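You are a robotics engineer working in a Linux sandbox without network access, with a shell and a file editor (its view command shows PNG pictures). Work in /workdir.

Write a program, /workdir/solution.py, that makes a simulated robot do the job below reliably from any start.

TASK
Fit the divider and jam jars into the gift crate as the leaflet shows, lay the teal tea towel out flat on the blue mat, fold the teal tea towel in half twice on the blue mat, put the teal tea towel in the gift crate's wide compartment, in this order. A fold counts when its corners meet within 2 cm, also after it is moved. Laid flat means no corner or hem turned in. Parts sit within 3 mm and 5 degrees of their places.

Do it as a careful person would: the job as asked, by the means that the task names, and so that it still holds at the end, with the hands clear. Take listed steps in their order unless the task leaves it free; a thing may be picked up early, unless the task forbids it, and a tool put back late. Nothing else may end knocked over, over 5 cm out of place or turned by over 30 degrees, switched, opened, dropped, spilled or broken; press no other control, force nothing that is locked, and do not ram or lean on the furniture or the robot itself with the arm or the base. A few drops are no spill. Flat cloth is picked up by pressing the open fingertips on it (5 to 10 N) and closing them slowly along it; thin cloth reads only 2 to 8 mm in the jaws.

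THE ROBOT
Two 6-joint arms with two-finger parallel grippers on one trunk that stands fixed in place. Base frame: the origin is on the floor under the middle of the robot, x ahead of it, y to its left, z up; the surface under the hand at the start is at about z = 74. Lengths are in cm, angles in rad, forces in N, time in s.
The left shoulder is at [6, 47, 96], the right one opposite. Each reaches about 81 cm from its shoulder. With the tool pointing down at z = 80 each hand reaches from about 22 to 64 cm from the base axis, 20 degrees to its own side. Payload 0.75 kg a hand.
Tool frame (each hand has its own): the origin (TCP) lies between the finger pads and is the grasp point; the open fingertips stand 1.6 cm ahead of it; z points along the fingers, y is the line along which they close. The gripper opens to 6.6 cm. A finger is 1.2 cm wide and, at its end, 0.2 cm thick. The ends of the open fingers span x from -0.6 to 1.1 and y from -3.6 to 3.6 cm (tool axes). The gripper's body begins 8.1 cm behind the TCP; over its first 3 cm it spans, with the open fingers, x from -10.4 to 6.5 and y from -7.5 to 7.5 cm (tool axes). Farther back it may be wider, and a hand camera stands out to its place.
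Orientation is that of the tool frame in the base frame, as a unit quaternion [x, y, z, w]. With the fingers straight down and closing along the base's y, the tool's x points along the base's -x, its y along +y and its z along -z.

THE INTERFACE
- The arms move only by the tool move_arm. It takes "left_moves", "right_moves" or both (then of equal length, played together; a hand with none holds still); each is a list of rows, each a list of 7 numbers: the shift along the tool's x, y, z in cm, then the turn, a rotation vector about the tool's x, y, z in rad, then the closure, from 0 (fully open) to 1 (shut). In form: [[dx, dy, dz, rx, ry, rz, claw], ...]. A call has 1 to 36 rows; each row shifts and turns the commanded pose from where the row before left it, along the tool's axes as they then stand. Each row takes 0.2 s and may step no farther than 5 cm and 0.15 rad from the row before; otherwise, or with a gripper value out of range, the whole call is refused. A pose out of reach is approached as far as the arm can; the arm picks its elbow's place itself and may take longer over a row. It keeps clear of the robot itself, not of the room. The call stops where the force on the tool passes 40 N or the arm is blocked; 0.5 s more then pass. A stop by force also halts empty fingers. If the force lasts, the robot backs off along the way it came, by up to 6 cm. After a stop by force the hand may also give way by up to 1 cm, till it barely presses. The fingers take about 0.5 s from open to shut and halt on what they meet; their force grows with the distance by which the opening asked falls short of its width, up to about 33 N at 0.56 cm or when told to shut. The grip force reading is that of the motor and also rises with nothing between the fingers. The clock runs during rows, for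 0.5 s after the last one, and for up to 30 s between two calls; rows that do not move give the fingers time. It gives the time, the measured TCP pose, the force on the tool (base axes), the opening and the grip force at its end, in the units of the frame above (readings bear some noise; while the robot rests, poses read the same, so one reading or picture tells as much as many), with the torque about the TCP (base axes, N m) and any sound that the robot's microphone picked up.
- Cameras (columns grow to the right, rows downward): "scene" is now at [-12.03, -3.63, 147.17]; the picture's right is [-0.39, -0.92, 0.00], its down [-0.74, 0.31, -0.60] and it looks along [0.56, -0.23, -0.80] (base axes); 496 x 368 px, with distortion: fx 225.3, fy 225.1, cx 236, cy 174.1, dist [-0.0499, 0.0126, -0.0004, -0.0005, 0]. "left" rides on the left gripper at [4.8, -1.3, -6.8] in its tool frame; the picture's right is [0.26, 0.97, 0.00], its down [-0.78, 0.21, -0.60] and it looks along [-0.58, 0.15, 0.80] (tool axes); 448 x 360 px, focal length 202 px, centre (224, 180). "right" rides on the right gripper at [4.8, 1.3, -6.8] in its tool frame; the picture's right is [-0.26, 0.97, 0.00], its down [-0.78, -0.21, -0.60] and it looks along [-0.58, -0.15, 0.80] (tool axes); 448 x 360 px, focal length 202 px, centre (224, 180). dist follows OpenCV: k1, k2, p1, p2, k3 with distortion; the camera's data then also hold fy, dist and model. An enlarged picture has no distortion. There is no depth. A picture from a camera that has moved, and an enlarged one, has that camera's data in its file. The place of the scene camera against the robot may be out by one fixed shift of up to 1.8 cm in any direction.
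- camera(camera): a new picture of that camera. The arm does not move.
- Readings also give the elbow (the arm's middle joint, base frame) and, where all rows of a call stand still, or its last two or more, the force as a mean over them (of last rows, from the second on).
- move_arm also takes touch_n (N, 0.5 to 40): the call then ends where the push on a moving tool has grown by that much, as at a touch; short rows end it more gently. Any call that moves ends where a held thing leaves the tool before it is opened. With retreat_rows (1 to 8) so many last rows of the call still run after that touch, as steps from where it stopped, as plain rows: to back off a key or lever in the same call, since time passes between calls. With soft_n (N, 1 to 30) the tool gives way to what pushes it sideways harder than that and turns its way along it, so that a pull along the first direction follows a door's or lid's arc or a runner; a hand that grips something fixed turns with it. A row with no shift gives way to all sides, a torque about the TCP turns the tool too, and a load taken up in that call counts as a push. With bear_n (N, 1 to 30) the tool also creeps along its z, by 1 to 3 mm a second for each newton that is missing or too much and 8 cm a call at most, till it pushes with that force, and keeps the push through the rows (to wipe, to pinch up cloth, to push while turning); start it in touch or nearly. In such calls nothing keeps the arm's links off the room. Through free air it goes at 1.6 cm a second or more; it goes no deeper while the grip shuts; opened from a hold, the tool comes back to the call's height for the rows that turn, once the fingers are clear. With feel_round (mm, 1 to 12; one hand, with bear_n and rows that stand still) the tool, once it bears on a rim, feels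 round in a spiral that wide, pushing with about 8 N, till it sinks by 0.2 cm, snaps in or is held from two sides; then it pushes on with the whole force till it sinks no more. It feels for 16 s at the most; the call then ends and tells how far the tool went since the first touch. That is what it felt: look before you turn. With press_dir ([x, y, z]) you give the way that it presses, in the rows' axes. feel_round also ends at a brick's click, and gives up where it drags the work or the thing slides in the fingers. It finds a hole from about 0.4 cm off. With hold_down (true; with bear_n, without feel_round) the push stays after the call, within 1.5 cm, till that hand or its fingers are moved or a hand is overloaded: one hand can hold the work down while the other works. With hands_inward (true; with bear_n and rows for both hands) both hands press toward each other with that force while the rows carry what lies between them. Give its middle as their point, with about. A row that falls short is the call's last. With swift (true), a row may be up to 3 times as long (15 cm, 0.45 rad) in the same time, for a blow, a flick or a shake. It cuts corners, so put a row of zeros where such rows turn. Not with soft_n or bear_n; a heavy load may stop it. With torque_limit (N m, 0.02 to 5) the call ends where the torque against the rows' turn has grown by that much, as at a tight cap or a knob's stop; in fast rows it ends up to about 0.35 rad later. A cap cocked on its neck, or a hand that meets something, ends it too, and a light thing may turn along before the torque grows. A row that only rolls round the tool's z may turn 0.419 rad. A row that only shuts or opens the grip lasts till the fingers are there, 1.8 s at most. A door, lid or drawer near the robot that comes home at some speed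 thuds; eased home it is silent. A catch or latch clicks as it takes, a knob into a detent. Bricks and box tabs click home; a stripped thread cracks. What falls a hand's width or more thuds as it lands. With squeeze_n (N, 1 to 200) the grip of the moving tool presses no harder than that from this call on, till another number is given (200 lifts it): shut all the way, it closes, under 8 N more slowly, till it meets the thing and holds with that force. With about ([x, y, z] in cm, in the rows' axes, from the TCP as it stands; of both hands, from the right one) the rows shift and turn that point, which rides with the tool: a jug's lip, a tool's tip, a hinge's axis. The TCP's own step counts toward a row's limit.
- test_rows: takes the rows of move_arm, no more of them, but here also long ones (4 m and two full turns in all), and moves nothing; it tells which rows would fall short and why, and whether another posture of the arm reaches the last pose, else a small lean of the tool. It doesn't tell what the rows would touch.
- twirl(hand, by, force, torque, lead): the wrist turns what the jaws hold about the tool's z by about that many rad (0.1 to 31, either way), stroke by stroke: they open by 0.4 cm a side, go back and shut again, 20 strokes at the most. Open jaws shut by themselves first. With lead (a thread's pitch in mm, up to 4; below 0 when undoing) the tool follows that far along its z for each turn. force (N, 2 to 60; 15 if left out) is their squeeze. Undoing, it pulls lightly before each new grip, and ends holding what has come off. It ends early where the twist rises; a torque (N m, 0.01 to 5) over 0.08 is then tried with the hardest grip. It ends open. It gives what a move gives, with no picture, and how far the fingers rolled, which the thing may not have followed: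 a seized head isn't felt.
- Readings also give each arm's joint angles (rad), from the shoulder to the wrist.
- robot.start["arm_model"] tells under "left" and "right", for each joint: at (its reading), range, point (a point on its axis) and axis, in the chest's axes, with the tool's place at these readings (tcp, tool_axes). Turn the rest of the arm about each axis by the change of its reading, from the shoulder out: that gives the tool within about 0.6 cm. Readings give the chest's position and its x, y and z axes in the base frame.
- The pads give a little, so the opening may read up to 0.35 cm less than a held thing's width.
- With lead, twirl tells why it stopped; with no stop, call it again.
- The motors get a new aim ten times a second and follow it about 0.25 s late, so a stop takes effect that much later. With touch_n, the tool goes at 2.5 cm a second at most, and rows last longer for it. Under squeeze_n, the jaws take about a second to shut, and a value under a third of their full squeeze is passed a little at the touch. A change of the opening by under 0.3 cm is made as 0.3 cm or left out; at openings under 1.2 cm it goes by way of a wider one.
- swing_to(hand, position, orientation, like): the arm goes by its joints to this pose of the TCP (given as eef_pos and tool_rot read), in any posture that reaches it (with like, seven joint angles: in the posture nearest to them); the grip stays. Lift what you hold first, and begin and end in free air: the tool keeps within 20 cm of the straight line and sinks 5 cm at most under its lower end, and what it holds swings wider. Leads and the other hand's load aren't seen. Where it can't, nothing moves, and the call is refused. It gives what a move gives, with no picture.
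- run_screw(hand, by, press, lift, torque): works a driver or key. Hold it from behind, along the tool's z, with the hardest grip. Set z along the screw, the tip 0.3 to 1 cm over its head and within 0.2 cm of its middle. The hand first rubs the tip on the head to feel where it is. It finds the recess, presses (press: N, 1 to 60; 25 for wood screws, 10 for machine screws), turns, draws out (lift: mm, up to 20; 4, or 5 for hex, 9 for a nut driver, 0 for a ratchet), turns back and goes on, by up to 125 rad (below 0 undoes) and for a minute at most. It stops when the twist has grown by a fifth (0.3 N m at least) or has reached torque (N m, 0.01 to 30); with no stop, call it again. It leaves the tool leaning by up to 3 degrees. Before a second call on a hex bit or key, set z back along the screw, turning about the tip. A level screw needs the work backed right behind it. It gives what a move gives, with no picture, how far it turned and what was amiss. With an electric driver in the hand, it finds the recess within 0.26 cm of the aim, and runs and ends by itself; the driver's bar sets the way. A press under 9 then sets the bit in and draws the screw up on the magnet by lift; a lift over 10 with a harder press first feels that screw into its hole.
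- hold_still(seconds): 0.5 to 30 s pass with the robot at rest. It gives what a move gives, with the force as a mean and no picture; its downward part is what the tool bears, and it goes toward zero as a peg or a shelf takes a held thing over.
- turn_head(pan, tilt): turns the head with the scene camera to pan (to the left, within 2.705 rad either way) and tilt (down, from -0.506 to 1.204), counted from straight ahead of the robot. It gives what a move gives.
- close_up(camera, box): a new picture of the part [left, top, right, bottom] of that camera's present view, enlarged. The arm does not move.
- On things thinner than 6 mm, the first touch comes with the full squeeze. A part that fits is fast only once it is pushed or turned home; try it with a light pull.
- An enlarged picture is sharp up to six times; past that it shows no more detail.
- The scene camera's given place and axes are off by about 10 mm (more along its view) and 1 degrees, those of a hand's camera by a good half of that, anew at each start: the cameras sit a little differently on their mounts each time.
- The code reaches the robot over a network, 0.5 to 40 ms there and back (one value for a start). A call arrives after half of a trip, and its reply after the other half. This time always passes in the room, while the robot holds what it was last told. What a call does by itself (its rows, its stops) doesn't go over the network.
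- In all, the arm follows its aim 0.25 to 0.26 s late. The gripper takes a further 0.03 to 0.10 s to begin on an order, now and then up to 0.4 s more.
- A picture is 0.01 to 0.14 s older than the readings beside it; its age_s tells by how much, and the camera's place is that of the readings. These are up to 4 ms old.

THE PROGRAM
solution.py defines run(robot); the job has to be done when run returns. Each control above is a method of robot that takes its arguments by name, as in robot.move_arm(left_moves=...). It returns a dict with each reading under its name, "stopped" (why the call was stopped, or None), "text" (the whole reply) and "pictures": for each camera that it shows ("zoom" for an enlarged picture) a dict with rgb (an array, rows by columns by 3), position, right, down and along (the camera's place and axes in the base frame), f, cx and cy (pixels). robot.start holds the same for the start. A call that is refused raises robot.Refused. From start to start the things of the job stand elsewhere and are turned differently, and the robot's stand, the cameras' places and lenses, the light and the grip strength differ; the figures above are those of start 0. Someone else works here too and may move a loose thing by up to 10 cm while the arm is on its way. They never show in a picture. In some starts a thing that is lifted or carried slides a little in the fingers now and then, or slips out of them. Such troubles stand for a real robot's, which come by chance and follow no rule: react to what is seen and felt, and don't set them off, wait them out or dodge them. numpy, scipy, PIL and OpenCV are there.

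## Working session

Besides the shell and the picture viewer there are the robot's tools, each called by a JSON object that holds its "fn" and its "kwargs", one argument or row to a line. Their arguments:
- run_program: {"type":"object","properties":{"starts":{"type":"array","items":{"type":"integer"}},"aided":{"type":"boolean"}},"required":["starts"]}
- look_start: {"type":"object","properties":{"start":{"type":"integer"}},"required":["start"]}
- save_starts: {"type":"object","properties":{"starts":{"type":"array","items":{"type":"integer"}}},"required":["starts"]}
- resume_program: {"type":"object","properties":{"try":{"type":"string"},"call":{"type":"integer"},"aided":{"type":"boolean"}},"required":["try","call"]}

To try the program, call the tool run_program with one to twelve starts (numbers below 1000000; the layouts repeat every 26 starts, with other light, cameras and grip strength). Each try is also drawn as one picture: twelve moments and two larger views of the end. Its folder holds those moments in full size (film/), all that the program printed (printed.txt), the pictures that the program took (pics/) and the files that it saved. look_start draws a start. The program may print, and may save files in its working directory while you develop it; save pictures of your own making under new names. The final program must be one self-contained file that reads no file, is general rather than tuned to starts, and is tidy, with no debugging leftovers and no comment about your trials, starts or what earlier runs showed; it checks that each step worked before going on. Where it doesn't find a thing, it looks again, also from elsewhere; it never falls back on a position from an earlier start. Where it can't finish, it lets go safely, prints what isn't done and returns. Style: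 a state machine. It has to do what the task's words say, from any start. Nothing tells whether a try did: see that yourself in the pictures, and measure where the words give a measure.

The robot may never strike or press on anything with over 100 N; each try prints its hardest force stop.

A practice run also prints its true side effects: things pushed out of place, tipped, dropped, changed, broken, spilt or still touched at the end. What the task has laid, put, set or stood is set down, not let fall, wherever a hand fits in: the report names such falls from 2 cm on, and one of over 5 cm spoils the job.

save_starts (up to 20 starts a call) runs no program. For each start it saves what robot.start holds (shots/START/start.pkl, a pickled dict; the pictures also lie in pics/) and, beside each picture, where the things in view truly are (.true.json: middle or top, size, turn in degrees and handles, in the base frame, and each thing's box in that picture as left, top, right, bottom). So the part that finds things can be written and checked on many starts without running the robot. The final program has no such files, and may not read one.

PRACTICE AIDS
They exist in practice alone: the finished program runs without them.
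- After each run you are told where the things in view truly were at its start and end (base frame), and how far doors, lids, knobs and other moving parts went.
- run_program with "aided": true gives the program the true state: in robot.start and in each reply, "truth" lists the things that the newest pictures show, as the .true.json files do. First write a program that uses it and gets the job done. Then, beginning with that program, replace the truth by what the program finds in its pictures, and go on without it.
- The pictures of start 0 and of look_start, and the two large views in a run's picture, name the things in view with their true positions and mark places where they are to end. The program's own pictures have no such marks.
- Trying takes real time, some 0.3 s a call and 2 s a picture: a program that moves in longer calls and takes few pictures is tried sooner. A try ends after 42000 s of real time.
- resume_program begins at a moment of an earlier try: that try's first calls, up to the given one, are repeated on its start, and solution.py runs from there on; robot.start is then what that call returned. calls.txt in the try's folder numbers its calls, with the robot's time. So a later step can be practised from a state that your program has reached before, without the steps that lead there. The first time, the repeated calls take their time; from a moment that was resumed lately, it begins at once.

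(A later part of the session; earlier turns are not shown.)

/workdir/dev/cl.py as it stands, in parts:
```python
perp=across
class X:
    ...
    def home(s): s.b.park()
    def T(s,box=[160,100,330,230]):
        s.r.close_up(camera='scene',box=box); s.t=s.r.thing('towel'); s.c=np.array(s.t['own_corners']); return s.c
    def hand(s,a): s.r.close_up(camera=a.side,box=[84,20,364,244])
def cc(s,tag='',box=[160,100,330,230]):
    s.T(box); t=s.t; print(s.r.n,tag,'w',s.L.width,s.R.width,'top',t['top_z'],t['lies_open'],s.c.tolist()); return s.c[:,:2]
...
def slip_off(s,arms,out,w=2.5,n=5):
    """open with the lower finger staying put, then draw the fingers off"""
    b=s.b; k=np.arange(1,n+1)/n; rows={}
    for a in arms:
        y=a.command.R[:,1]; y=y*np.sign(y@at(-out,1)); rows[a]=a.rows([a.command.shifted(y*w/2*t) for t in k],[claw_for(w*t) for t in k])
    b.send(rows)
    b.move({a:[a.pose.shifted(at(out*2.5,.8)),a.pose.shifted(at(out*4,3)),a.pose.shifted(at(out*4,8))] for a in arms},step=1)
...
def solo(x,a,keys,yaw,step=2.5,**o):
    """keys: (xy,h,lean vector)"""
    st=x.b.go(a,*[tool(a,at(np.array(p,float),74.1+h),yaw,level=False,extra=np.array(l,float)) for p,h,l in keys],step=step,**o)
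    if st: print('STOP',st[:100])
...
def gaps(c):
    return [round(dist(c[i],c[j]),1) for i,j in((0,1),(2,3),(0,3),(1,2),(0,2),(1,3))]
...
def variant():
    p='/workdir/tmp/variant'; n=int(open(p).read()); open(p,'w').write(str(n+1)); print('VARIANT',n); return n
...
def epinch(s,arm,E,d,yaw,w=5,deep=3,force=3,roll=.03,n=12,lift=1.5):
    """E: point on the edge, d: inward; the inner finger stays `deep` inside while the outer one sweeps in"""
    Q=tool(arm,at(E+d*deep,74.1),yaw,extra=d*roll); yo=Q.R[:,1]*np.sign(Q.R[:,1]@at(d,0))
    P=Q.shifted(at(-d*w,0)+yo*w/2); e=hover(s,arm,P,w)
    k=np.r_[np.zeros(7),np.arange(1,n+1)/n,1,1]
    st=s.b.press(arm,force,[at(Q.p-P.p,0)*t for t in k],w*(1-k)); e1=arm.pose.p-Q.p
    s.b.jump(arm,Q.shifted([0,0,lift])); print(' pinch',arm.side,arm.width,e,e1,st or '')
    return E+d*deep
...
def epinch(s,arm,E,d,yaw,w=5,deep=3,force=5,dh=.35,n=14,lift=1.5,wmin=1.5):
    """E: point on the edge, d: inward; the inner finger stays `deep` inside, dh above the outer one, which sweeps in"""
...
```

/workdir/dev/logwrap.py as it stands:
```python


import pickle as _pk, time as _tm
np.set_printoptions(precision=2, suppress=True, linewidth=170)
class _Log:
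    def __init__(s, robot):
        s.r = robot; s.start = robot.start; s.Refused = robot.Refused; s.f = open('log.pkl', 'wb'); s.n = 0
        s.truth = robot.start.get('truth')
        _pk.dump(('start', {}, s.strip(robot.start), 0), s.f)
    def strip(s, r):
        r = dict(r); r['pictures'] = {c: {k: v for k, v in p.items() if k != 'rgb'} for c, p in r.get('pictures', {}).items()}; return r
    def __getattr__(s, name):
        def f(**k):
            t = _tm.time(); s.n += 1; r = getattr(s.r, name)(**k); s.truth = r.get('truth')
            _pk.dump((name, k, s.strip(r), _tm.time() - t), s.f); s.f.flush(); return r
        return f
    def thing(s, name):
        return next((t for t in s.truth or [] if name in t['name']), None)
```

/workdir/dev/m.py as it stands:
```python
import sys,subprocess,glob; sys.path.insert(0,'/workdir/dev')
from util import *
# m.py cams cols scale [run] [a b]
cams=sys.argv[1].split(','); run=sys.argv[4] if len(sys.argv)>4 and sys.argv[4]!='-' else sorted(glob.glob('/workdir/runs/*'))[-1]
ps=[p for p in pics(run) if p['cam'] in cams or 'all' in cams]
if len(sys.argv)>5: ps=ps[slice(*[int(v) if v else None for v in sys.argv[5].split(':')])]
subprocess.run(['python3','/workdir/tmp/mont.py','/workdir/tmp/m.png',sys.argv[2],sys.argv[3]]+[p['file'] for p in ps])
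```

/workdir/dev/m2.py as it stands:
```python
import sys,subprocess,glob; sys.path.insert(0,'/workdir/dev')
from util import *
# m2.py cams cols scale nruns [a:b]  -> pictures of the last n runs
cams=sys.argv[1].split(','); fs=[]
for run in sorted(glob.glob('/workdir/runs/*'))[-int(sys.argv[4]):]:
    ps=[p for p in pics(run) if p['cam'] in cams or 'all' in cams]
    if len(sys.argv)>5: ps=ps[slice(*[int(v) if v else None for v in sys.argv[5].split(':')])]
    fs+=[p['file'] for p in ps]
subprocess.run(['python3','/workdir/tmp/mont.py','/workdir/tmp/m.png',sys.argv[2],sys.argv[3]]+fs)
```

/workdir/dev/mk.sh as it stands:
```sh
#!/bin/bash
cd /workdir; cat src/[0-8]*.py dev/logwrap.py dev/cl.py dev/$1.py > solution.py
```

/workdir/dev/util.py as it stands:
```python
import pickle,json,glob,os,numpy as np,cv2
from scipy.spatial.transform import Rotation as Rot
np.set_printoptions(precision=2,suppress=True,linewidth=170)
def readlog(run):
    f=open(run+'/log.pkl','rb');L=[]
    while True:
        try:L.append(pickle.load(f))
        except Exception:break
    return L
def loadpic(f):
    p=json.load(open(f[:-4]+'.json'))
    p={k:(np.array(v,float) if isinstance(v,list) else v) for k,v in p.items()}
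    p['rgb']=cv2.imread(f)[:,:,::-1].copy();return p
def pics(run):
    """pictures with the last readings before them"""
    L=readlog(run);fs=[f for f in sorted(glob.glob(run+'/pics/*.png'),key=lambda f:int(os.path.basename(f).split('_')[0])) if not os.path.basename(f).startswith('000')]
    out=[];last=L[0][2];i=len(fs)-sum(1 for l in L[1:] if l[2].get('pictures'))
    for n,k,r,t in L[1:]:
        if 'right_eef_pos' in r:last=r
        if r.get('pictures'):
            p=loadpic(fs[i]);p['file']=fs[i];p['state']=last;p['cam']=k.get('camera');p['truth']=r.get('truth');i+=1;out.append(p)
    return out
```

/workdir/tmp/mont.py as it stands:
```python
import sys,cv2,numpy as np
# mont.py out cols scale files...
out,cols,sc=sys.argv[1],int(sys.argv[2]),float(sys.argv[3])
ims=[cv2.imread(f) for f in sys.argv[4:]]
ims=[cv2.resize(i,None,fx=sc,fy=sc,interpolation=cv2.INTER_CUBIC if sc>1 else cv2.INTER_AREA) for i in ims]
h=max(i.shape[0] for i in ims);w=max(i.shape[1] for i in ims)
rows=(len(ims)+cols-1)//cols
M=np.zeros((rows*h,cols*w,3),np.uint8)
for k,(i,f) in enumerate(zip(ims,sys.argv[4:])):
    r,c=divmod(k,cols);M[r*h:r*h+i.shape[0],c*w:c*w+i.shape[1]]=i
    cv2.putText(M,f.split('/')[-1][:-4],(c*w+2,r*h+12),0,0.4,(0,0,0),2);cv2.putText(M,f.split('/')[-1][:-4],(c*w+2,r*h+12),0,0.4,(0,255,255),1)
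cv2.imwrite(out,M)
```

{"fn": "resume_program", "kwargs": {
  "try": "runs/070_start0",
  "call": 118,
  "aided": true
}}

```text
start 0: the program ran to its end; ended at 214 s after 19 calls; force stops 0; side effects: none; picture: runs/072_start0/film.png
truly, at the start (base frame, cm): crate divider middle [51.5, -46.5, 77.0], turned 170.0 degrees; strawberry jam jar middle [39.1, -49.0, 78.0], turned 170.0 degrees; quince jam jar middle [44.8, -54.3, 78.0], turned 170.0 degrees; gooseberry jam jar middle [40.6, -40.1, 78.0], turned 170.0 degrees; rhubarb jam jar middle [47.7, -37.0, 78.0], turned 170.0 degrees; blackberry jam jar middle [46.2, -45.6, 78.0], turned 170.0 degrees; teal tea towel middle [45.3, 19.8, 75.5], its own corners [[56.1, 5.2, 74.1], [66.2, 19.0, 74.1], [25.9, 18.1, 74.1], [34.6, 8.8, 74.1]], 37% lying open; blue mat top [45.0, -7.0, 74.0], turned -90.0 degrees; gift crate's wide compartment top [45.5, -45.5, 74.6], turned 170.0 degrees; gift crate middle [49.0, -46.1, 76.1], turned 170.0 degrees
truly, at the end (base frame, cm): crate divider middle [51.5, -46.5, 77.0], turned 170.0 degrees; strawberry jam jar middle [39.1, -49.0, 78.0], turned 170.0 degrees; quince jam jar middle [44.8, -54.3, 78.0], turned 170.0 degrees; gooseberry jam jar middle [40.6, -40.1, 78.0], turned 170.0 degrees; rhubarb jam jar middle [47.7, -37.0, 78.0], turned 170.0 degrees; blackberry jam jar middle [46.2, -45.6, 78.0], turned 170.0 degrees; teal tea towel middle [39.1, 4.7, 74.9], its own corners [[39.6, -4.6, 75.9], [41.8, -2.0, 74.4], [27.5, -4.7, 74.2], [27.6, -5.3, 74.1]], 28% lying open; blue mat top [45.0, -7.0, 74.0], turned -90.0 degrees; gift crate's wide compartment top [45.5, -45.5, 74.6], turned 170.0 degrees; gift crate middle [49.0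, -46.1, 76.1], turned 170.0 degrees
VARIANT 1
3  w 2.45 2.45 top 75.7 0.27 [[30.0, -5.4, 75.6], [30.0, -5.9, 74.3], [29.6, -5.5, 74.2], [29.7, -6.1, 74.1]]
 pinch left 0.47 [ 0.33 -0.13  1.17] [ 2.05 -0.04  0.58] 
9 held w 0.47 2.45 top 76.0 0.25 [[28.1, -4.9, 75.4], [28.0, -5.3, 74.3], [27.7, -4.8, 74.2], [27.8, -5.4, 74.1]]
[0.4, 0.6, 0.6, 0.6, 0.4, 0.2]
11 hang w 0.14 2.45 top 92.3 0.21 [[36.8, -0.7, 74.3], [37.2, -0.1, 74.3], [27.4, -4.8, 74.2], [27.6, -5.4, 74.1]]
[0.7, 0.6, 10.3, 10.9, 10.3, 11.0]
15 down w 0.14 2.45 top 78.3 0.27 [[39.6, -4.5, 76.2], [41.8, -1.9, 74.4], [27.5, -4.7, 74.2], [27.7, -5.3, 74.1]]
[3.4, 0.6, 11.9, 14.6, 12.1, 14.5]
19 rel w 2.52 2.45 top 78.3 0.28 [[39.6, -4.6, 75.9], [41.8, -2.0, 74.4], [27.5, -4.7, 74.2], [27.6, -5.3, 74.1]]
[3.4, 0.6, 12.0, 14.6, 12.1, 14.6]
```

```bash
cd /workdir && python3 dev/m2.py all 6 0.5 2 1:
```

```text
(no output)
```

View /workdir/tmp/m.png

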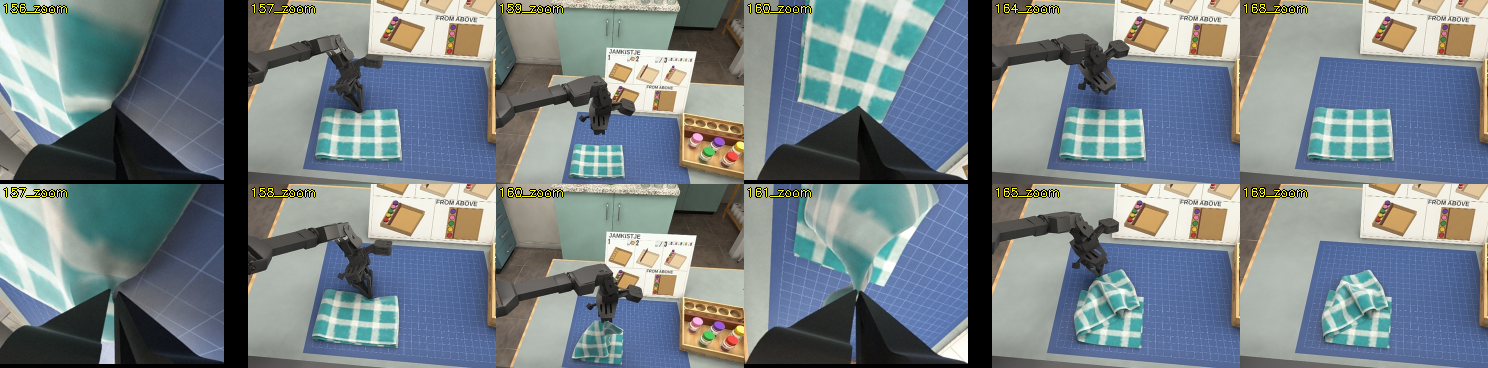

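```bash
cd /workdir && cat > dev/e43.py <<'EOF'
def run(robot):
    x=X(robot); V=variant(); R=x.R; Z=(0,0); u=np.array([0,-1.]); d=perp(u)
    for deep,w,dh,f,inset in [[(5.3,6.6,.5,4,6)]*3,[(4.2,6,.45,5,6)]*3,[(3,5,.5,5,4.5)]*3][V]:
        c=x.T()[:,:2]; C=c.mean(0); C=C+u*((c-C)@u).max()
        G=epinch(x,R,C+d*inset,-u,0,w=w,deep=deep,force=f,dh=dh,wmin=2.5); x.hand(R)
        solo(x,R,[(G,3,Z),(G-u*3,9,Z)],0,1.5); c=cc(x)
        if min(x.c[:,2])<76: break
        solo(x,R,[(G,3,Z),(G+u*2,1.2,Z)],0,1.5); slip_off(x,(R,),u,w=4); print(gaps(cc(x)))
    x.home(); x.T()
EOF
bash dev/mk.sh e43; echo 0 > tmp/variant
```

```text
(no output)
```

{"fn": "resume_program", "kwargs": {
  "try": "runs/070_start0",
  "call": 118,
  "aided": true
}}

```text
start 0: the program ran to its end; ended at 238 s after 40 calls; force stops 0; side effects: none; picture: runs/073_start0/film.png
truly, at the start (base frame, cm): crate divider middle [51.5, -46.5, 77.0], turned 170.0 degrees; strawberry jam jar middle [39.1, -49.0, 78.0], turned 170.0 degrees; quince jam jar middle [44.8, -54.3, 78.0], turned 170.0 degrees; gooseberry jam jar middle [40.6, -40.1, 78.0], turned 170.0 degrees; rhubarb jam jar middle [47.7, -37.0, 78.0], turned 170.0 degrees; blackberry jam jar middle [46.2, -45.6, 78.0], turned 170.0 degrees; teal tea towel middle [45.3, 19.8, 75.5], its own corners [[56.1, 5.2, 74.1], [66.2, 19.0, 74.1], [25.9, 18.1, 74.1], [34.6, 8.8, 74.1]], 37% lying open; blue mat top [45.0, -7.0, 74.0], turned -90.0 degrees; gift crate's wide compartment top [45.5, -45.5, 74.6], turned 170.0 degrees; gift crate middle [49.0, -46.1, 76.1], turned 170.0 degrees
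truly, at the end (base frame, cm): crate divider middle [51.5, -46.5, 77.0], turned 170.0 degrees; strawberry jam jar middle [39.1, -49.0, 78.0], turned 170.0 degrees; quince jam jar middle [44.8, -54.3, 78.0], turned 170.0 degrees; gooseberry jam jar middle [40.6, -40.1, 78.0], turned 170.0 degrees; rhubarb jam jar middle [47.7, -37.0, 78.0], turned 170.0 degrees; blackberry jam jar middle [46.2, -45.6, 78.0], turned 170.0 degrees; teal tea towel middle [37.3, 4.6, 74.5], its own corners [[32.1, -7.8, 74.8], [30.2, -6.8, 74.2], [31.4, -6.0, 74.3], [31.1, -6.0, 74.1]], 25% lying open; blue mat top [45.0, -7.0, 74.0], turned -90.0 degrees; gift crate's wide compartment top [45.5, -45.5, 74.6], turned 170.0 degrees; gift crate middle [49.0, -46.1, 76.1], turned 170.0 degrees
VARIANT 0
 pinch right 0.4 [ 0.   -0.28  0.61] [ 0.56 -0.2   0.78] 
10  w 2.45 0.36 top 84.7 0.22 [[30.7, 0.2, 84.7], [31.4, -0.7, 81.6], [31.1, -1.3, 81.0], [31.4, -1.8, 80.9]]
14  w 2.45 4.0 top 76.4 0.26 [[30.4, -5.6, 74.7], [30.1, -4.6, 74.3], [29.9, -4.4, 74.2], [30.0, -4.7, 74.1]]
[1.0, 0.3, 1.0, 0.3, 1.3, 0.1]
 pinch right 0.43 [ 0.05 -0.09  0.8 ] [ 0.26 -0.26  0.42] 
22  w 2.45 0.43 top 85.4 0.19 [[30.5, 1.2, 84.6], [31.5, 0.4, 83.1], [31.3, 0.1, 82.9], [32.3, -0.9, 81.1]]
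26  w 2.45 4.0 top 76.5 0.25 [[30.7, -6.5, 75.2], [30.0, -5.6, 74.5], [30.4, -5.2, 74.3], [30.4, -5.2, 74.1]]
[1.1, 0.0, 1.3, 0.6, 1.3, 0.6]
 pinch right 0.4 [-0.11 -0.12  0.69] [0.45 0.15 0.58] 
34  w 2.45 0.4 top 85.3 0.19 [[31.8, -1.3, 83.8], [31.5, -0.5, 83.2], [32.1, -1.1, 82.7], [33.7, -2.0, 80.7]]
38  w 2.45 3.96 top 77.4 0.25 [[32.1, -7.8, 74.8], [30.2, -6.8, 74.2], [31.4, -6.0, 74.3], [31.1, -6.0, 74.1]]
[2.1, 0.3, 2.1, 1.4, 1.9, 1.2]
```

{"fn": "resume_program", "kwargs": {
  "try": "runs/070_start0",
  "call": 118,
  "aided": true
}}

```text
start 0: the program ran to its end; ended at 239 s after 40 calls; force stops 0; side effects: none; picture: runs/074_start0/film.png
truly, at the start (base frame, cm): crate divider middle [51.5, -46.5, 77.0], turned 170.0 degrees; strawberry jam jar middle [39.1, -49.0, 78.0], turned 170.0 degrees; quince jam jar middle [44.8, -54.3, 78.0], turned 170.0 degrees; gooseberry jam jar middle [40.6, -40.1, 78.0], turned 170.0 degrees; rhubarb jam jar middle [47.7, -37.0, 78.0], turned 170.0 degrees; blackberry jam jar middle [46.2, -45.6, 78.0], turned 170.0 degrees; teal tea towel middle [45.3, 19.8, 75.5], its own corners [[56.1, 5.2, 74.1], [66.2, 19.0, 74.1], [25.9, 18.1, 74.1], [34.6, 8.8, 74.1]], 37% lying open; blue mat top [45.0, -7.0, 74.0], turned -90.0 degrees; gift crate's wide compartment top [45.5, -45.5, 74.6], turned 170.0 degrees; gift crate middle [49.0, -46.1, 76.1], turned 170.0 degrees
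truly, at the end (base frame, cm): crate divider middle [51.5, -46.5, 77.0], turned 170.0 degrees; strawberry jam jar middle [39.1, -49.0, 78.0], turned 170.0 degrees; quince jam jar middle [44.8, -54.3, 78.0], turned 170.0 degrees; gooseberry jam jar middle [40.6, -40.1, 78.0], turned 170.0 degrees; rhubarb jam jar middle [47.7, -37.0, 78.0], turned 170.0 degrees; blackberry jam jar middle [46.2, -45.6, 78.0], turned 170.0 degrees; teal tea towel middle [36.7, 1.2, 74.4], its own corners [[30.6, -10.2, 76.5], [30.1, -10.1, 75.3], [30.2, -9.5, 74.1], [30.3, -8.7, 74.1]], 26% lying open; blue mat top [45.0, -7.0, 74.0], turned -90.0 degrees; gift crate's wide compartment top [45.5, -45.5, 74.6], turned 170.0 degrees; gift crate middle [49.0, -46.1, 76.1], turned 170.0 degrees
VARIANT 1
 pinch right 0.4 [-0.1  -0.07  0.71] [0.45 0.29 0.27] 
10  w 2.45 0.4 top 86.1 0.19 [[32.7, 0.0, 86.1], [32.2, 1.2, 85.7], [31.0, 0.9, 83.7], [33.7, -2.4, 80.8]]
14  w 2.45 4.0 top 76.3 0.26 [[30.6, -7.3, 76.3], [30.2, -7.3, 74.5], [30.2, -7.2, 74.3], [30.8, -5.6, 74.1]]
[0.4, 1.7, 1.7, 0.1, 0.4, 1.8]
 pinch right 0.4 [-0.1  -0.13  0.73] [0.48 0.1  0.2 ] 
22  w 2.45 0.4 top 88.1 0.2 [[33.2, 1.6, 88.1], [32.2, 0.4, 86.2], [31.6, 0.6, 84.1], [33.5, -3.5, 81.5]]
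26  w 2.45 4.03 top 75.9 0.26 [[30.1, -8.8, 75.9], [29.8, -8.7, 74.6], [30.2, -8.8, 74.1], [30.5, -6.9, 74.1]]
[0.3, 1.9, 1.9, 0.4, 0.1, 1.9]
 pinch right 0.43 [-0.06 -0.07  0.86] [ 0.24 -0.26  0.25] 
34  w 2.45 0.43 top 87.7 0.19 [[32.7, -2.5, 87.7], [33.0, -1.7, 87.0], [31.5, -1.7, 84.8], [33.7, -4.8, 81.8]]
38  w 2.45 3.96 top 76.5 0.26 [[30.6, -10.2, 76.5], [30.1, -10.1, 75.3], [30.2, -9.5, 74.1], [30.3, -8.7, 74.1]]
[0.5, 0.8, 1.5, 0.6, 0.8, 1.4]
```

{"fn": "resume_program", "kwargs": {
  "try": "runs/070_start0",
  "call": 118,
  "aided": true
}}

```text
start 0: the program ran to its end; ended at 239 s after 40 calls; force stops 0; side effects: none; picture: runs/075_start0/film.png
truly, at the start (base frame, cm): crate divider middle [51.5, -46.5, 77.0], turned 170.0 degrees; strawberry jam jar middle [39.1, -49.0, 78.0], turned 170.0 degrees; quince jam jar middle [44.8, -54.3, 78.0], turned 170.0 degrees; gooseberry jam jar middle [40.6, -40.1, 78.0], turned 170.0 degrees; rhubarb jam jar middle [47.7, -37.0, 78.0], turned 170.0 degrees; blackberry jam jar middle [46.2, -45.6, 78.0], turned 170.0 degrees; teal tea towel middle [45.3, 19.8, 75.5], its own corners [[56.1, 5.2, 74.1], [66.2, 19.0, 74.1], [25.9, 18.1, 74.1], [34.6, 8.8, 74.1]], 37% lying open; blue mat top [45.0, -7.0, 74.0], turned -90.0 degrees; gift crate's wide compartment top [45.5, -45.5, 74.6], turned 170.0 degrees; gift crate middle [49.0, -46.1, 76.1], turned 170.0 degrees
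truly, at the end (base frame, cm): crate divider middle [51.5, -46.5, 77.0], turned 170.0 degrees; strawberry jam jar middle [39.1, -49.0, 78.0], turned 170.0 degrees; quince jam jar middle [44.8, -54.3, 78.0], turned 170.0 degrees; gooseberry jam jar middle [40.6, -40.1, 78.0], turned 170.0 degrees; rhubarb jam jar middle [47.7, -37.0, 78.0], turned 170.0 degrees; blackberry jam jar middle [46.2, -45.6, 78.0], turned 170.0 degrees; teal tea towel middle [36.0, 1.4, 74.3], its own corners [[28.8, -8.8, 75.5], [28.4, -9.3, 74.8], [27.7, -9.1, 74.3], [27.7, -9.3, 74.1]], 27% lying open; blue mat top [45.0, -7.0, 74.0], turned -90.0 degrees; gift crate's wide compartment top [45.5, -45.5, 74.6], turned 170.0 degrees; gift crate middle [49.0, -46.1, 76.1], turned 170.0 degrees
VARIANT 2
 pinch right 0.4 [ 0.03 -0.11  0.72] [0.9  0.17 0.73] 
10  w 2.45 0.4 top 85.1 0.22 [[30.4, 1.3, 85.1], [30.1, 0.3, 84.9], [30.3, 0.0, 84.6], [30.3, -0.8, 84.3]]
14  w 2.45 4.0 top 75.8 0.27 [[29.7, -6.5, 75.5], [29.5, -7.0, 74.4], [29.2, -6.9, 74.3], [29.1, -7.1, 74.1]]
[0.5, 0.2, 0.8, 0.3, 0.6, 0.4]
 pinch right 0.47 [-0.02 -0.08  0.84] [ 0.33 -0.41  0.4 ] 
22  w 2.45 0.47 top 85.9 0.21 [[30.4, 0.5, 85.8], [30.2, -0.5, 85.9], [30.3, -0.7, 85.8], [30.3, -0.9, 85.6]]
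26  w 2.45 4.0 top 75.8 0.26 [[29.3, -7.4, 75.8], [29.1, -8.1, 74.4], [28.7, -8.0, 74.3], [28.6, -8.3, 74.1]]
[0.7, 0.3, 1.1, 0.4, 0.8, 0.5]
 pinch right 0.4 [0.06 0.04 0.95] [ 0.19 -0.32  0.27] 
34  w 2.45 0.4 top 85.6 0.21 [[29.4, -1.2, 85.6], [28.9, -1.7, 85.4], [28.3, -3.9, 84.3], [31.6, -5.3, 81.3]]
38  w 2.45 4.0 top 75.8 0.27 [[28.8, -8.8, 75.5], [28.4, -9.3, 74.8], [27.7, -9.1, 74.3], [27.7, -9.3, 74.1]]
[0.6, 0.2, 1.2, 0.7, 1.1, 0.7]
```

```bash
cd /workdir && python3 dev/m2.py right 5 0.6 3
```

```text
(no output)
```

View /workdir/tmp/m.png

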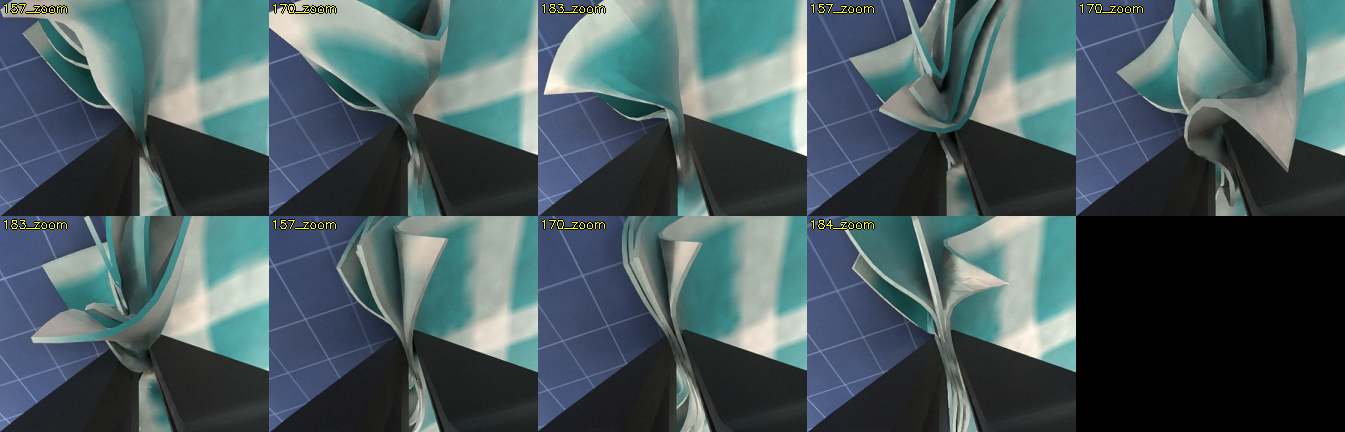

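```bash
cd /workdir && sed -n '/^def run/,$p' runs/010_start0/solution.py; sed -n '/^def run/,$p' runs/011_start0/solution.py; cat runs/011_start0/printed.txt | cut -c1-200; python3 - <<'EOF'
import json,glob,numpy as np
for s in range(26):
    f=sorted(glob.glob(f'shots/{s}/pics/*scene*.true.json'))[0]; T=json.load(open(f))['things']
    g=lambda n:next((t for t in T if t['name']==n),None)
    t=g('teal tea towel'); c=g('gift crate'); m=g('blue mat')
    a=np.radians(c['yaw']); R=np.array([[np.cos(a),-np.sin(a)],[np.sin(a),np.cos(a)]]); P=np.array([[1,1],[1,-1],[-1,1],[-1,-1]])*[14.75,14.2]@R.T+c['centre'][:2]
    k=P[:,1].argmax()
    print(s,m['top'][:2],[p[:2] for p in t['own_corners']] if t else None,c['centre'][:2],c['yaw'],P[k].round(0))
EOF
```

```text
def run(robot):
    x=X(robot); b=x.b; L,R=b.arms
    b.move({L:[Pose([32,40,100],pointing_down(0))],R:[Pose([32,-40,100],pointing_down(0))]})
    for a in b.arms: b.zero(a)
    x.r.turn_head(pan=0.1,tilt=0.9); x.snap(); c=x.c
    for o in (3,4,5):
        if x.pinch(L,c[3][:2]+[0,2.2],-1.2,opening=o): break
    b.go(L,reach(L,[33,5,82],-1.2),reach(L,[34,-12,80],-1.2),reach(L,[34,-16,75.5],-1.2),step=2); x.snap('dragged')
    b.grip([L],4,count=3); x.home(); x.snap('released')
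def run(robot):
    x=X(robot); b=x.b; L,R=b.arms
    for a in b.arms: b.zero(a)
    x.snap(); c=x.c
    for o in (5,6,6.6):
        x.snap(); c=x.c
        if x.pinch(L,c[0][:2]+[-3,1.3],-.62,opening=o): break
    b.go(L,reach(L,[58,10,80],-.6),step=2); x.snap()
    for o in (5,6,6.6):
        x.snap(); c=x.c
        if x.pinch(R,c[3][:2]+[.5,3],1.3,opening=o): break
    x.both([48,12,92],[40,-24,92],-.6,1.0,step=2)
    x.both([45,12,110],[45,-26,110],-.6,.6,step=2)
    x.both([45,13,110],[45,-27,110],-.6,.6,step=2)
    x.both([[28,13,110],[28,13,104],[36,13,96],[60,13,77]],[[28,-27,110],[28,-27,104],[36,-27,96],[60,-27,77]],-.6,.6,step=2)
    x.both([61,13,75],[61,-27,75],-.6,.6,step=1)
    b.grip([L,R],4,count=3); x.home(); x.snap('released')
3  w 4.03 6.59 [[42.3, 4.2, 74.6], 78.0, [[65.5, 4.2, 74.1], [59.3, 20.3, 74.1], [17.1, 9.3, 74.1], [32.6, -19.5, 74.1]], 0.76]
4  w 4.03 6.59 [[42.3, 4.2, 74.6], 78.0, [[65.5, 4.2, 74.1], [59.3, 20.3, 74.1], [17.1, 9.3, 74.1], [32.6, -19.5, 74.1]], 0.76]
touch [ 0.49 -0.19  1.94] [ 3.9 -3.   0.5] stopped in row 2 (left hand): the force on the tool changed  bear [ 1.26 -0.79  1.95] [-20.9  14.4   4.4] shut [ 2.16 -1.31  0.69] [-22.3  17.3   5.9] w 3.02
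15  w 0.22 6.59 [[41.6, 5.1, 75.1], 79.3, [[57.5, 10.5, 77.5], [59.3, 20.3, 74.1], [17.1, 9.3, 74.1], [32.2, -19.9, 74.1]], 0.68]
16  w 0.22 6.59 [[41.6, 5.2, 75.1], 79.4, [[57.5, 10.5, 77.6], [59.3, 20.3, 74.1], [17.1, 9.3, 74.1], [32.2, -19.9, 74.1]], 0.68]
touch [-0.01  0.11 -0.05] [4.5 5.2 3.7] stopped in row 8 (right hand): the force on the tool changed bear [ 0.19  0.32 -0.06] [-1.6 -1.3 15.9] shut [-0.04  0.45 -0.03] [-3.4 -3.1 10.6] w 0.43 lift [-0
27 None w 0.22 0.18 [[40.4, -2.0, 82.6], 99.0, [[45.6, 13.6, 97.8], [48.5, 22.2, 74.1], [21.9, -13.9, 74.1], [39.0, -25.4, 93.9]], 0.37]
29 None w 0.22 0.18 [[43.9, -6.8, 95.8], 111.9, [[45.2, 11.8, 110.7], [42.1, 16.1, 80.0], [41.4, -28.4, 80.1], [43.8, -26.9, 111.9]], 0.08]
31 None w 0.22 0.18 [[44.0, -7.0, 96.0], 112.0, [[45.4, 12.3, 110.3], [42.5, 15.5, 79.6], [40.5, -28.4, 80.6], [44.0, -27.2, 112.0]], 0.08]
33 None w 0.22 0.18 [[45.9, -7.0, 74.4], 79.4, [[60.7, 13.2, 76.9], [27.8, 14.5, 74.1], [31.2, -30.0, 74.1], [60.2, -27.6, 79.4]], 0.95]
35 None w 0.22 0.18 [[46.2, -7.1, 74.1], 77.7, [[61.1, 12.6, 74.7], [28.1, 14.5, 74.1], [31.8, -30.2, 74.1], [60.9, -27.2, 77.7]], 0.96]
38 released w 4.03 3.96 [[46.2, -7.0, 74.1], 75.4, [[61.3, 15.4, 74.6], [28.1, 14.5, 74.1], [31.8, -30.2, 74.1], [64.8, -28.2, 74.1]], 0.98]
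0 [45.0, -7.0] [[56.1, 5.2], [66.2, 19.0], [25.9, 18.1], [34.6, 8.8]] [49.0, -46.1] 170.0 [ 37. -30.]
1 [45.0, -7.0] [[54.7, 6.0], [65.0, 19.7], [24.6, 19.6], [32.3, 9.9]] [40.2, -47.1] -14.0 [ 29. -30.]
2 [45.0, 3.0] [[52.0, 10.7], [66.6, 19.8], [28.9, 34.3], [33.5, 22.2]] [53.1, -40.7] -5.0 [ 40. -25.]
3 [45.0, -7.0] [[54.7, 1.9], [65.5, 15.2], [25.1, 16.7], [33.4, 6.8]] [41.2, -47.6] 91.0 [ 55. -33.]
4 [45.0, -7.0] [[56.2, 7.4], [67.2, 20.7], [26.8, 22.4], [35.0, 12.3]] [43.0, -50.5] -90.0 [ 57. -36.]
5 [45.0, -7.0] [[52.3, 6.1], [65.0, 17.6], [25.3, 25.0], [32.0, 13.9]] [47.9, -52.1] -99.0 [ 36. -35.]
6 [45.0, -7.0] [[56.6, 5.7], [67.7, 18.8], [27.4, 21.1], [35.4, 11.0]] [44.4, -48.0] 58.0 [ 40. -28.]
7 [45.0, 3.0] [[51.6, 13.1], [61.3, 27.3], [20.9, 25.6], [29.0, 16.1]] [54.0, -42.3] -86.0 [ 67. -27.]
8 [45.0, -7.0] [[56.9, 4.2], [66.0, 18.7], [25.8, 15.1], [35.2, 6.3]] [47.2, -44.1] -175.0 [ 61. -29.]
9 [45.0, -7.0] [[53.7, 6.3], [62.3, 21.1], [22.2, 16.3], [31.5, 7.5]] [51.5, -45.9] 24.0 [ 59. -27.]
10 [45.0, -7.0] [[47.5, 5.0], [62.6, 13.2], [25.8, 29.9], [29.7, 17.5]] [45.3, -46.8] 140.0 [ 43. -26.]
11 [45.0, -7.0] [[58.5, 7.4], [66.9, 22.3], [26.9, 16.9], [36.7, 8.5]] [49.6, -49.9] 135.0 [ 49. -29.]
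12 [45.0, -7.0] [[52.8, 5.2], [67.4, 14.2], [29.7, 28.8], [34.4, 16.7]] [45.3, -47.7] -103.0 [ 35. -30.]
13 [45.0, -7.0] [[54.0, 2.1], [66.9, 13.4], [27.3, 21.6], [33.4, 10.0]] [54.0, -48.6] -107.0 [ 45. -30.]
14 [45.0, -7.0] [[52.9, 6.2], [62.7, 20.2], [22.3, 18.9], [30.9, 9.3]] [45.0, -46.3] -80.0 [ 56. -29.]
15 [45.0, -7.0] [[54.6, 1.9], [67.5, 13.2], [27.9, 21.2], [34.3, 10.1]] [50.1, -51.3] 111.0 [ 58. -32.]
16 [40.0, -2.0] [[54.1, 9.9], [63.2, 24.4], [23.0, 20.7], [32.5, 12.0]] [46.6, -44.2] -99.0 [ 35. -27.]
17 [45.0, -7.0] [[50.3, -0.6], [63.0, 10.9], [23.4, 18.5], [29.5, 7.2]] [43.0, -50.5] -90.0 [ 57. -36.]
18 [45.0, -7.0] [[58.9, 7.4], [67.8, 22.0], [27.6, 18.2], [37.3, 9.4]] [49.0, -45.2] -95.0 [ 36. -29.]
19 [45.0, -7.0] [[51.4, 5.9], [64.9, 16.4], [25.8, 26.8], [31.7, 15.2]] [46.3, -48.2] 139.0 [ 44. -28.]
20 [40.0, -7.0] [[53.9, 9.8], [62.4, 24.6], [22.3, 19.5], [32.1, 11.0]] [45.6, -45.9] -104.0 [ 35. -28.]
21 [45.0, 3.0] [[58.3, 16.5], [66.2, 31.7], [26.4, 24.9], [36.3, 16.7]] [43.0, -40.5] -90.0 [ 57. -26.]
22 [45.0, -7.0] [[56.6, 10.0], [62.8, 26.0], [23.8, 15.1], [35.0, 8.0]] [41.5, -45.8] 91.0 [ 55. -31.]
23 [45.0, -7.0] [[54.6, 9.4], [63.5, 24.1], [23.3, 19.9], [32.6, 11.1]] [41.6, -45.8] -161.0 [ 51. -28.]
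24 [45.0, -7.0] [[58.6, 8.6], [65.0, 24.5], [26.1, 13.7], [36.8, 6.8]] [40.0, -45.0] 170.0 [ 28. -28.]
25 [45.0, -7.0] [[57.0, 7.0], [64.3, 22.5], [24.9, 14.0], [35.2, 6.5]] [43.4, -46.6] -66.0 [ 50. -27.]
```

```bash
cd /workdir && python3 dev/m.py scene 4 0.75 runs/011_start0
```

```text
(no output)
```

View /workdir/tmp/m.png

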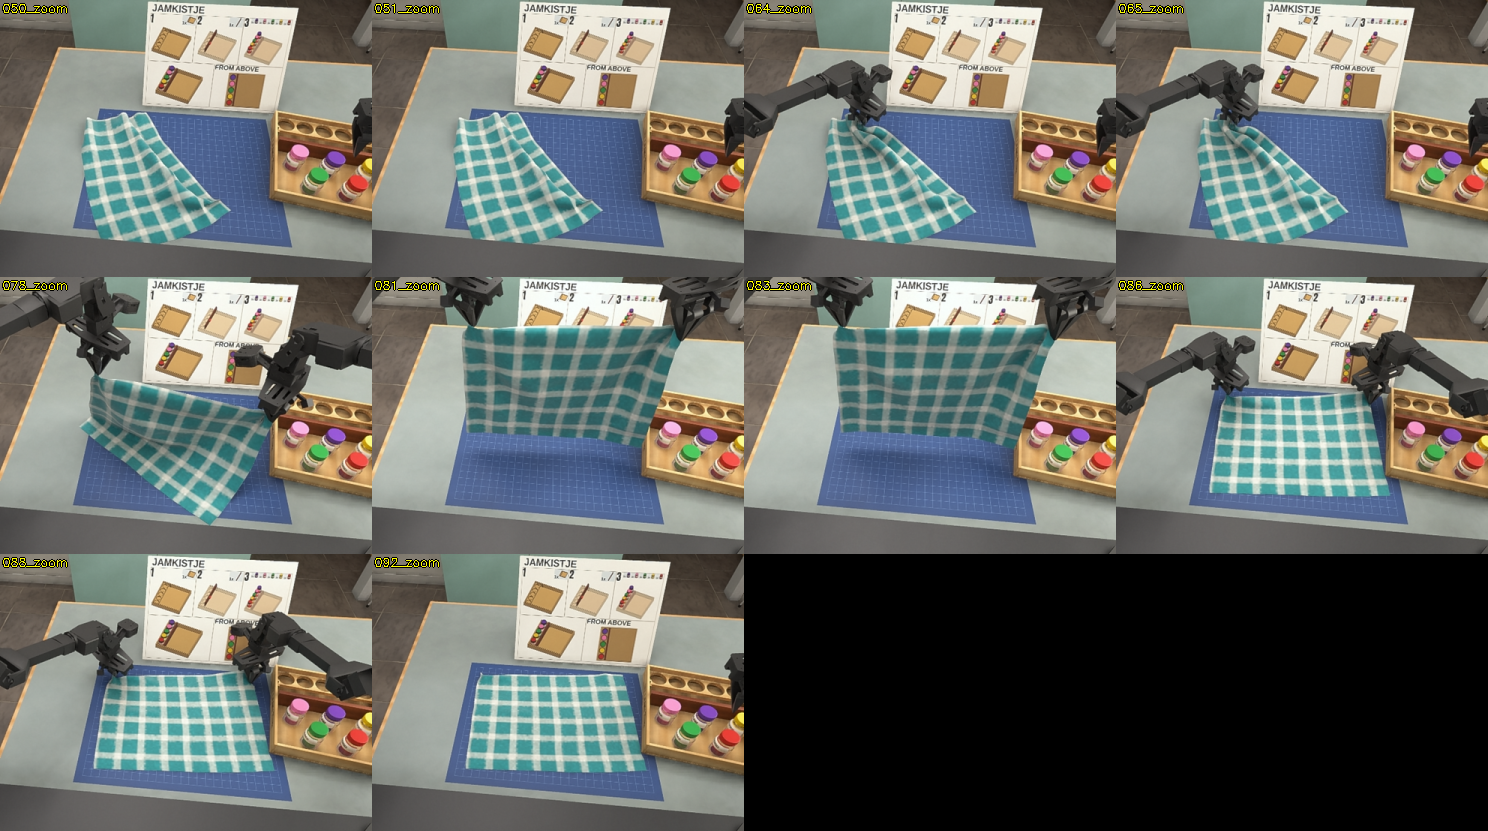

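```bash
cd /workdir && cat dev/ba2.py; ls dev | tr '\n' ' '; ls runs | wc -l; grep -l calibrate dev/e*.py; python3 - <<'EOF'
import json,glob,numpy as np
for s in range(26):
    for f in sorted(glob.glob(f'shots/{s}/pics/*scene*.true.json'))[:1]:
        T=json.load(open(f))['things']; t=[t for t in T if 'leaflet' in t['name']]
        if t and s<4: print(s,t)
EOF
```

```text
from util import *
from scipy.optimize import least_squares
from scipy.ndimage import map_coordinates
P=[p for p in pics('runs/005_start0') if 'zoom' not in p['file']][:13]
for n in (7,9):
    p=loadpic(f'runs/004_start0/pics/00{n}_zoom.png');p['state']=readlog('runs/005_start0')[1][2];P.append(p)
Rc=Rot.from_euler('z',170,degrees=True).as_matrix();tc=np.array([49,-46.1,74])
def cam(p):
    R=np.stack([p['right'],p['down'],p['along']],1);R=Rot.from_matrix(R).as_matrix();return Rc.T@R,Rc.T@(p['position']-tc)
def proj(p,R,t,X):
    c=(X-t)@R;z=np.maximum(c[:,2],.5);return np.stack([p['cx']+p['f']*c[:,0]/z,p['cy']+p['f']*c[:,1]/z],1)
names='px pitch pr zr rx wt lr'.split()
m0=np.array([-11.3,5.3,2.4,2.0,-8.4,.7,2.1])
LID=np.array([[9.3,4.5],[2.8,8.8],[9.3,-4.5],[2.8,-8.8],[2.8,0]])
def model(m):
    px,pitch,pr,zr,rx,wt,lr=m;X=[];T=[];N=[];C=[]
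    def line(a,b,n,c,k=30):
        x=np.linspace(a,b,k+2)[1:-1];X.append(x);d=np.array(b,float)-a;T.append(np.tile(d/np.linalg.norm(d),(k,1)));N.append(np.tile(n,(k,1)));C.append(np.full(k,c))
    for s in(-1,1):
        for o,sg,c in((wt/2,-1,0),(-wt/2,1,1)):
            line([s*(14.4+o),-13,4.2],[s*(14.4+o),13,4.2],[s*sg,0,0],c);line([-13.5,s*(13.85+o),4.2],[13.5,s*(13.85+o),4.2],[0,s*sg,0],c)
    line([rx,-12,zr],[rx,12,zr],[-1,0,0],1)
    a=np.linspace(0,2*np.pi,24,endpoint=False);r=np.stack([np.cos(a),np.sin(a),0*a],1);t=np.stack([-np.sin(a),np.cos(a),0*a],1)
    for k in range(-2,3):X.append([px,k*pitch,zr]+pr*r);T.append(t);N.append(r);C.append(np.full(24,1))
    for l in LID:X.append([*l,7.4]+lr*r);T.append(t);N.append(-r);C.append(np.full(24,2))
    return [np.concatenate(v) for v in(X,T,N,C)]
def match(p,R,t,m,w):
    X,T,N,C=model(m);u=proj(p,R,t,X);tt=proj(p,R,t,X+.05*T)-u;tt/=np.linalg.norm(tt,axis=1)[:,None]+1e-9
    n=np.stack([-tt[:,1],tt[:,0]],1);n*=np.sign(((proj(p,R,t,X+.05*N)-u)*n).sum(1))[:,None]
    s=np.arange(-w-1,w+1.01,.5);Q=u[:,None]+s[None,:,None]*n[:,None]-.5
    im=cv2.GaussianBlur(p['rgb'].astype(np.float32),(0,0),.6)
    V=cv2.remap(im,Q[...,0].astype(np.float32),Q[...,1].astype(np.float32),cv2.INTER_LINEAR)
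    G=V[:,2:]-V[:,:-2]
    g=np.where(C[:,None]==0,G@[1,1,-1.],np.where(C[:,None]==1,G@[1,1,0.],np.linalg.norm(G,axis=2)*1.5))
    i=np.clip((g*np.exp(-.5*(s[1:-1]/w)**2)).argmax(1),1,g.shape[1]-2);k=np.arange(len(u))
    a,b,c=g[k,i-1],g[k,i],g[k,i+1];d=s[1:-1][i]+.5*np.clip(.5*(a-c)/(a-2*b+c-1e-9),-1,1)
    ok=(b>10)&(V.max(2).min(1)>70)&(((X-t)@R)[:,2]>2)&~((C==2)&(((X-t)*N).sum(1)>0))
    return np.where(ok)[0],(u+d[:,None]*n)[ok],n[ok]
def pose(p,x):
    R,t=cam(p);return R@Rot.from_rotvec(x[:3]).as_matrix(),t+R@x[3:]
xs=np.tile([0,-.03,0,0,0,0.],(len(P),1));m=m0.copy();f=1
for it,w in enumerate([8,6,4,3,3,2,2,2,2]):
    M=[match(p,*pose(p,x),m,w*(p['f']/202)**.7) for p,x in zip(P,xs)]
    def res(v):
        mm=v[:7] if it>2 else m;X=model(mm)[0];o=[]
        for j,(p,(i,q,n)) in enumerate(zip(P,M)):
            x=v[8+6*j:14+6*j];pp=dict(p,f=p['f']*(v[7] if it>4 else 1));o+=[((proj(pp,*pose(p,x),X[i])-q)*n).sum(1)/(p['f']/202)**.7,x/[.1,.1,.1,2,2,2]]
        return np.concatenate(o+[(v[:8]-[*m0,1])*.1])
    r=least_squares(res,np.r_[m,f,xs.ravel()],loss='cauchy',f_scale=w/5,max_nfev=8);m=r.x[:7];f=r.x[7];xs=r.x[8:].reshape(-1,6)
    print(it,m,round(f,4),np.median(abs(r.fun)).round(3))
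ims=[]
for p,x in zip(P,xs):
    R,t=pose(p,x);s=p['state'];Rt=Rot.from_quat(s['right_tool_rot']).as_matrix();pt=np.array(s['right_eef_pos'])
    R0,t0=cam(p);D=Rc@R@R0.T@Rc.T;tcp=Rc@t+tc+D@(pt-p['position'])
    print(np.array(s['right_joint angles']),'rot(base)',np.degrees(Rot.from_matrix(D).as_rotvec()),'rot(tool)',np.degrees(Rt.T@Rot.from_matrix(D).as_rotvec()),'tcp b',tcp-pt,'t',Rt.T@(tcp-pt))
    im=cv2.resize(p['rgb'][:,:,::-1],None,fx=2,fy=2,interpolation=cv2.INTER_CUBIC)
    for u in proj(dict(p,f=p['f']*f),R,t,model(m)[0]):cv2.circle(im,tuple(np.clip(u*2-.5,-999,9999).round().astype(int).tolist()),1,(255,0,0),-1)
    ims.append(im)
pickle.dump([(dict(p,f=p['f']*f),*pose(p,x)) for p,x in zip(P,xs)],open('tmp/ba.pkl','wb'))
cv2.imwrite('tmp/m.png',np.hstack([ims[4],ims[-1]]))
ba1.py ba2.py cl.py cl_old.py cl_old2.py e1.py e10.py e11.py e12.py e13.py e14.py e15.py e16.py e17.py e18.py e19.py e2.py e20.py e21.py e22.py e23.py e24.py e25.py e26.py e27.py e28.py e29.py e3.py e30.py e31.py e32.py e33.py e34.py e35.py e36.py e37.py e38.py e39.py e4.py e40.py e41.py e42.py e43.py e5.py e6.py e7.py e8.py e9.py exlib.py fr.py g1.py g2.py g3.py kin0.py last.sh lay.py logwrap.py m.py m2.py mk.sh rib.py showlog.py util.py 78
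dev/e27.py
3 [{'name': 'jam gift leaflet', 'centre': [75.8, -32.7, 87.3], 'size': [42.0, 19.3, 26.5], 'yaw': -92.0, 'tilt': 0, 'foot_top_z': [74.0, 100.5], 'box': [201, 71, 295, 149]}]
```

```bash
cd /workdir && cat dev/e27.py; grep -l "calibrate(" runs/*/solution.py | head -0; for r in $(grep -l "^cal " runs/*/printed.txt); do echo $r; grep "^cal " $r | cut -c1-150; done; cat tmp/mont.py
```

```text
def run(robot):
    r=_Log(robot); g=Rig(r); g.park(opening=6.6); g.aim_head(0.); print('mat',g.mat)
    for a in g.arms: g.calibrate(a); g.park(a)
    for a in g.arms:
        for xy,yaw in (((36,-6),0),((44,-2),2)):
            g.go(a,a.reach(at(xy,80),yaw*np.sign(-a.shoulder[1]))); v=g.look(a); P=fit_grid(v,g.mat); print(P and P.offset_from(v.pose)*[57,57,57,1,1,1], a.tip)
        g.park(a)
runs/036_start0/printed.txt
cal left 7 0.26097549744786186 [-0.42  0.06 -0.12  1.51  0.02  1.34] [ 0.45 -0.58 -0.08] [ 0.25 -0.25]
cal right 7 0.20747504721694734 [-0.02  0.08 -0.07 -0.2   1.18  2.02] [ 0.86  3.59 -0.07] [2.25 4.75]
runs/036_start2/printed.txt
cal left 7 0.5505469703432415 [-0.7  -0.09  0.11  1.87  1.47 -1.95] [-0.94  1.42  0.01] [-1.75  1.75]
cal right 7 0.5450061401435248 [ 0.5   0.   -0.26 -1.3   0.06  0.57] [-1.56  1.56 -0.21] [-1.75  0.25]
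runs/036_start5/printed.txt
cal left 7 0.639972719985451 [ 0.28 -0.26 -0.01 -1.93 -1.14  4.03] [-1.13  1.23  0.01] [ 0.25 -0.5 ]
cal right 7 0.441094200778773 [ 0.12 -0.09 -0.26  0.76  2.1   0.39] [-0.24  0.47 -0.03] [ 0.25 -0.25]
import sys,cv2,numpy as np
# mont.py out cols scale files...
out,cols,sc=sys.argv[1],int(sys.argv[2]),float(sys.argv[3])
ims=[cv2.imread(f) for f in sys.argv[4:]]
ims=[cv2.resize(i,None,fx=sc,fy=sc,interpolation=cv2.INTER_CUBIC if sc>1 else cv2.INTER_AREA) for i in ims]
h=max(i.shape[0] for i in ims);w=max(i.shape[1] for i in ims)
rows=(len(ims)+cols-1)//cols
M=np.zeros((rows*h,cols*w,3),np.uint8)
for k,(i,f) in enumerate(zip(ims,sys.argv[4:])):
    r,c=divmod(k,cols);M[r*h:r*h+i.shape[0],c*w:c*w+i.shape[1]]=i
    cv2.putText(M,f.split('/')[-1][:-4],(c*w+2,r*h+12),0,0.4,(0,0,0),2);cv2.putText(M,f.split('/')[-1][:-4],(c*w+2,r*h+12),0,0.4,(0,255,255),1)
cv2.imwrite(out,M)
```

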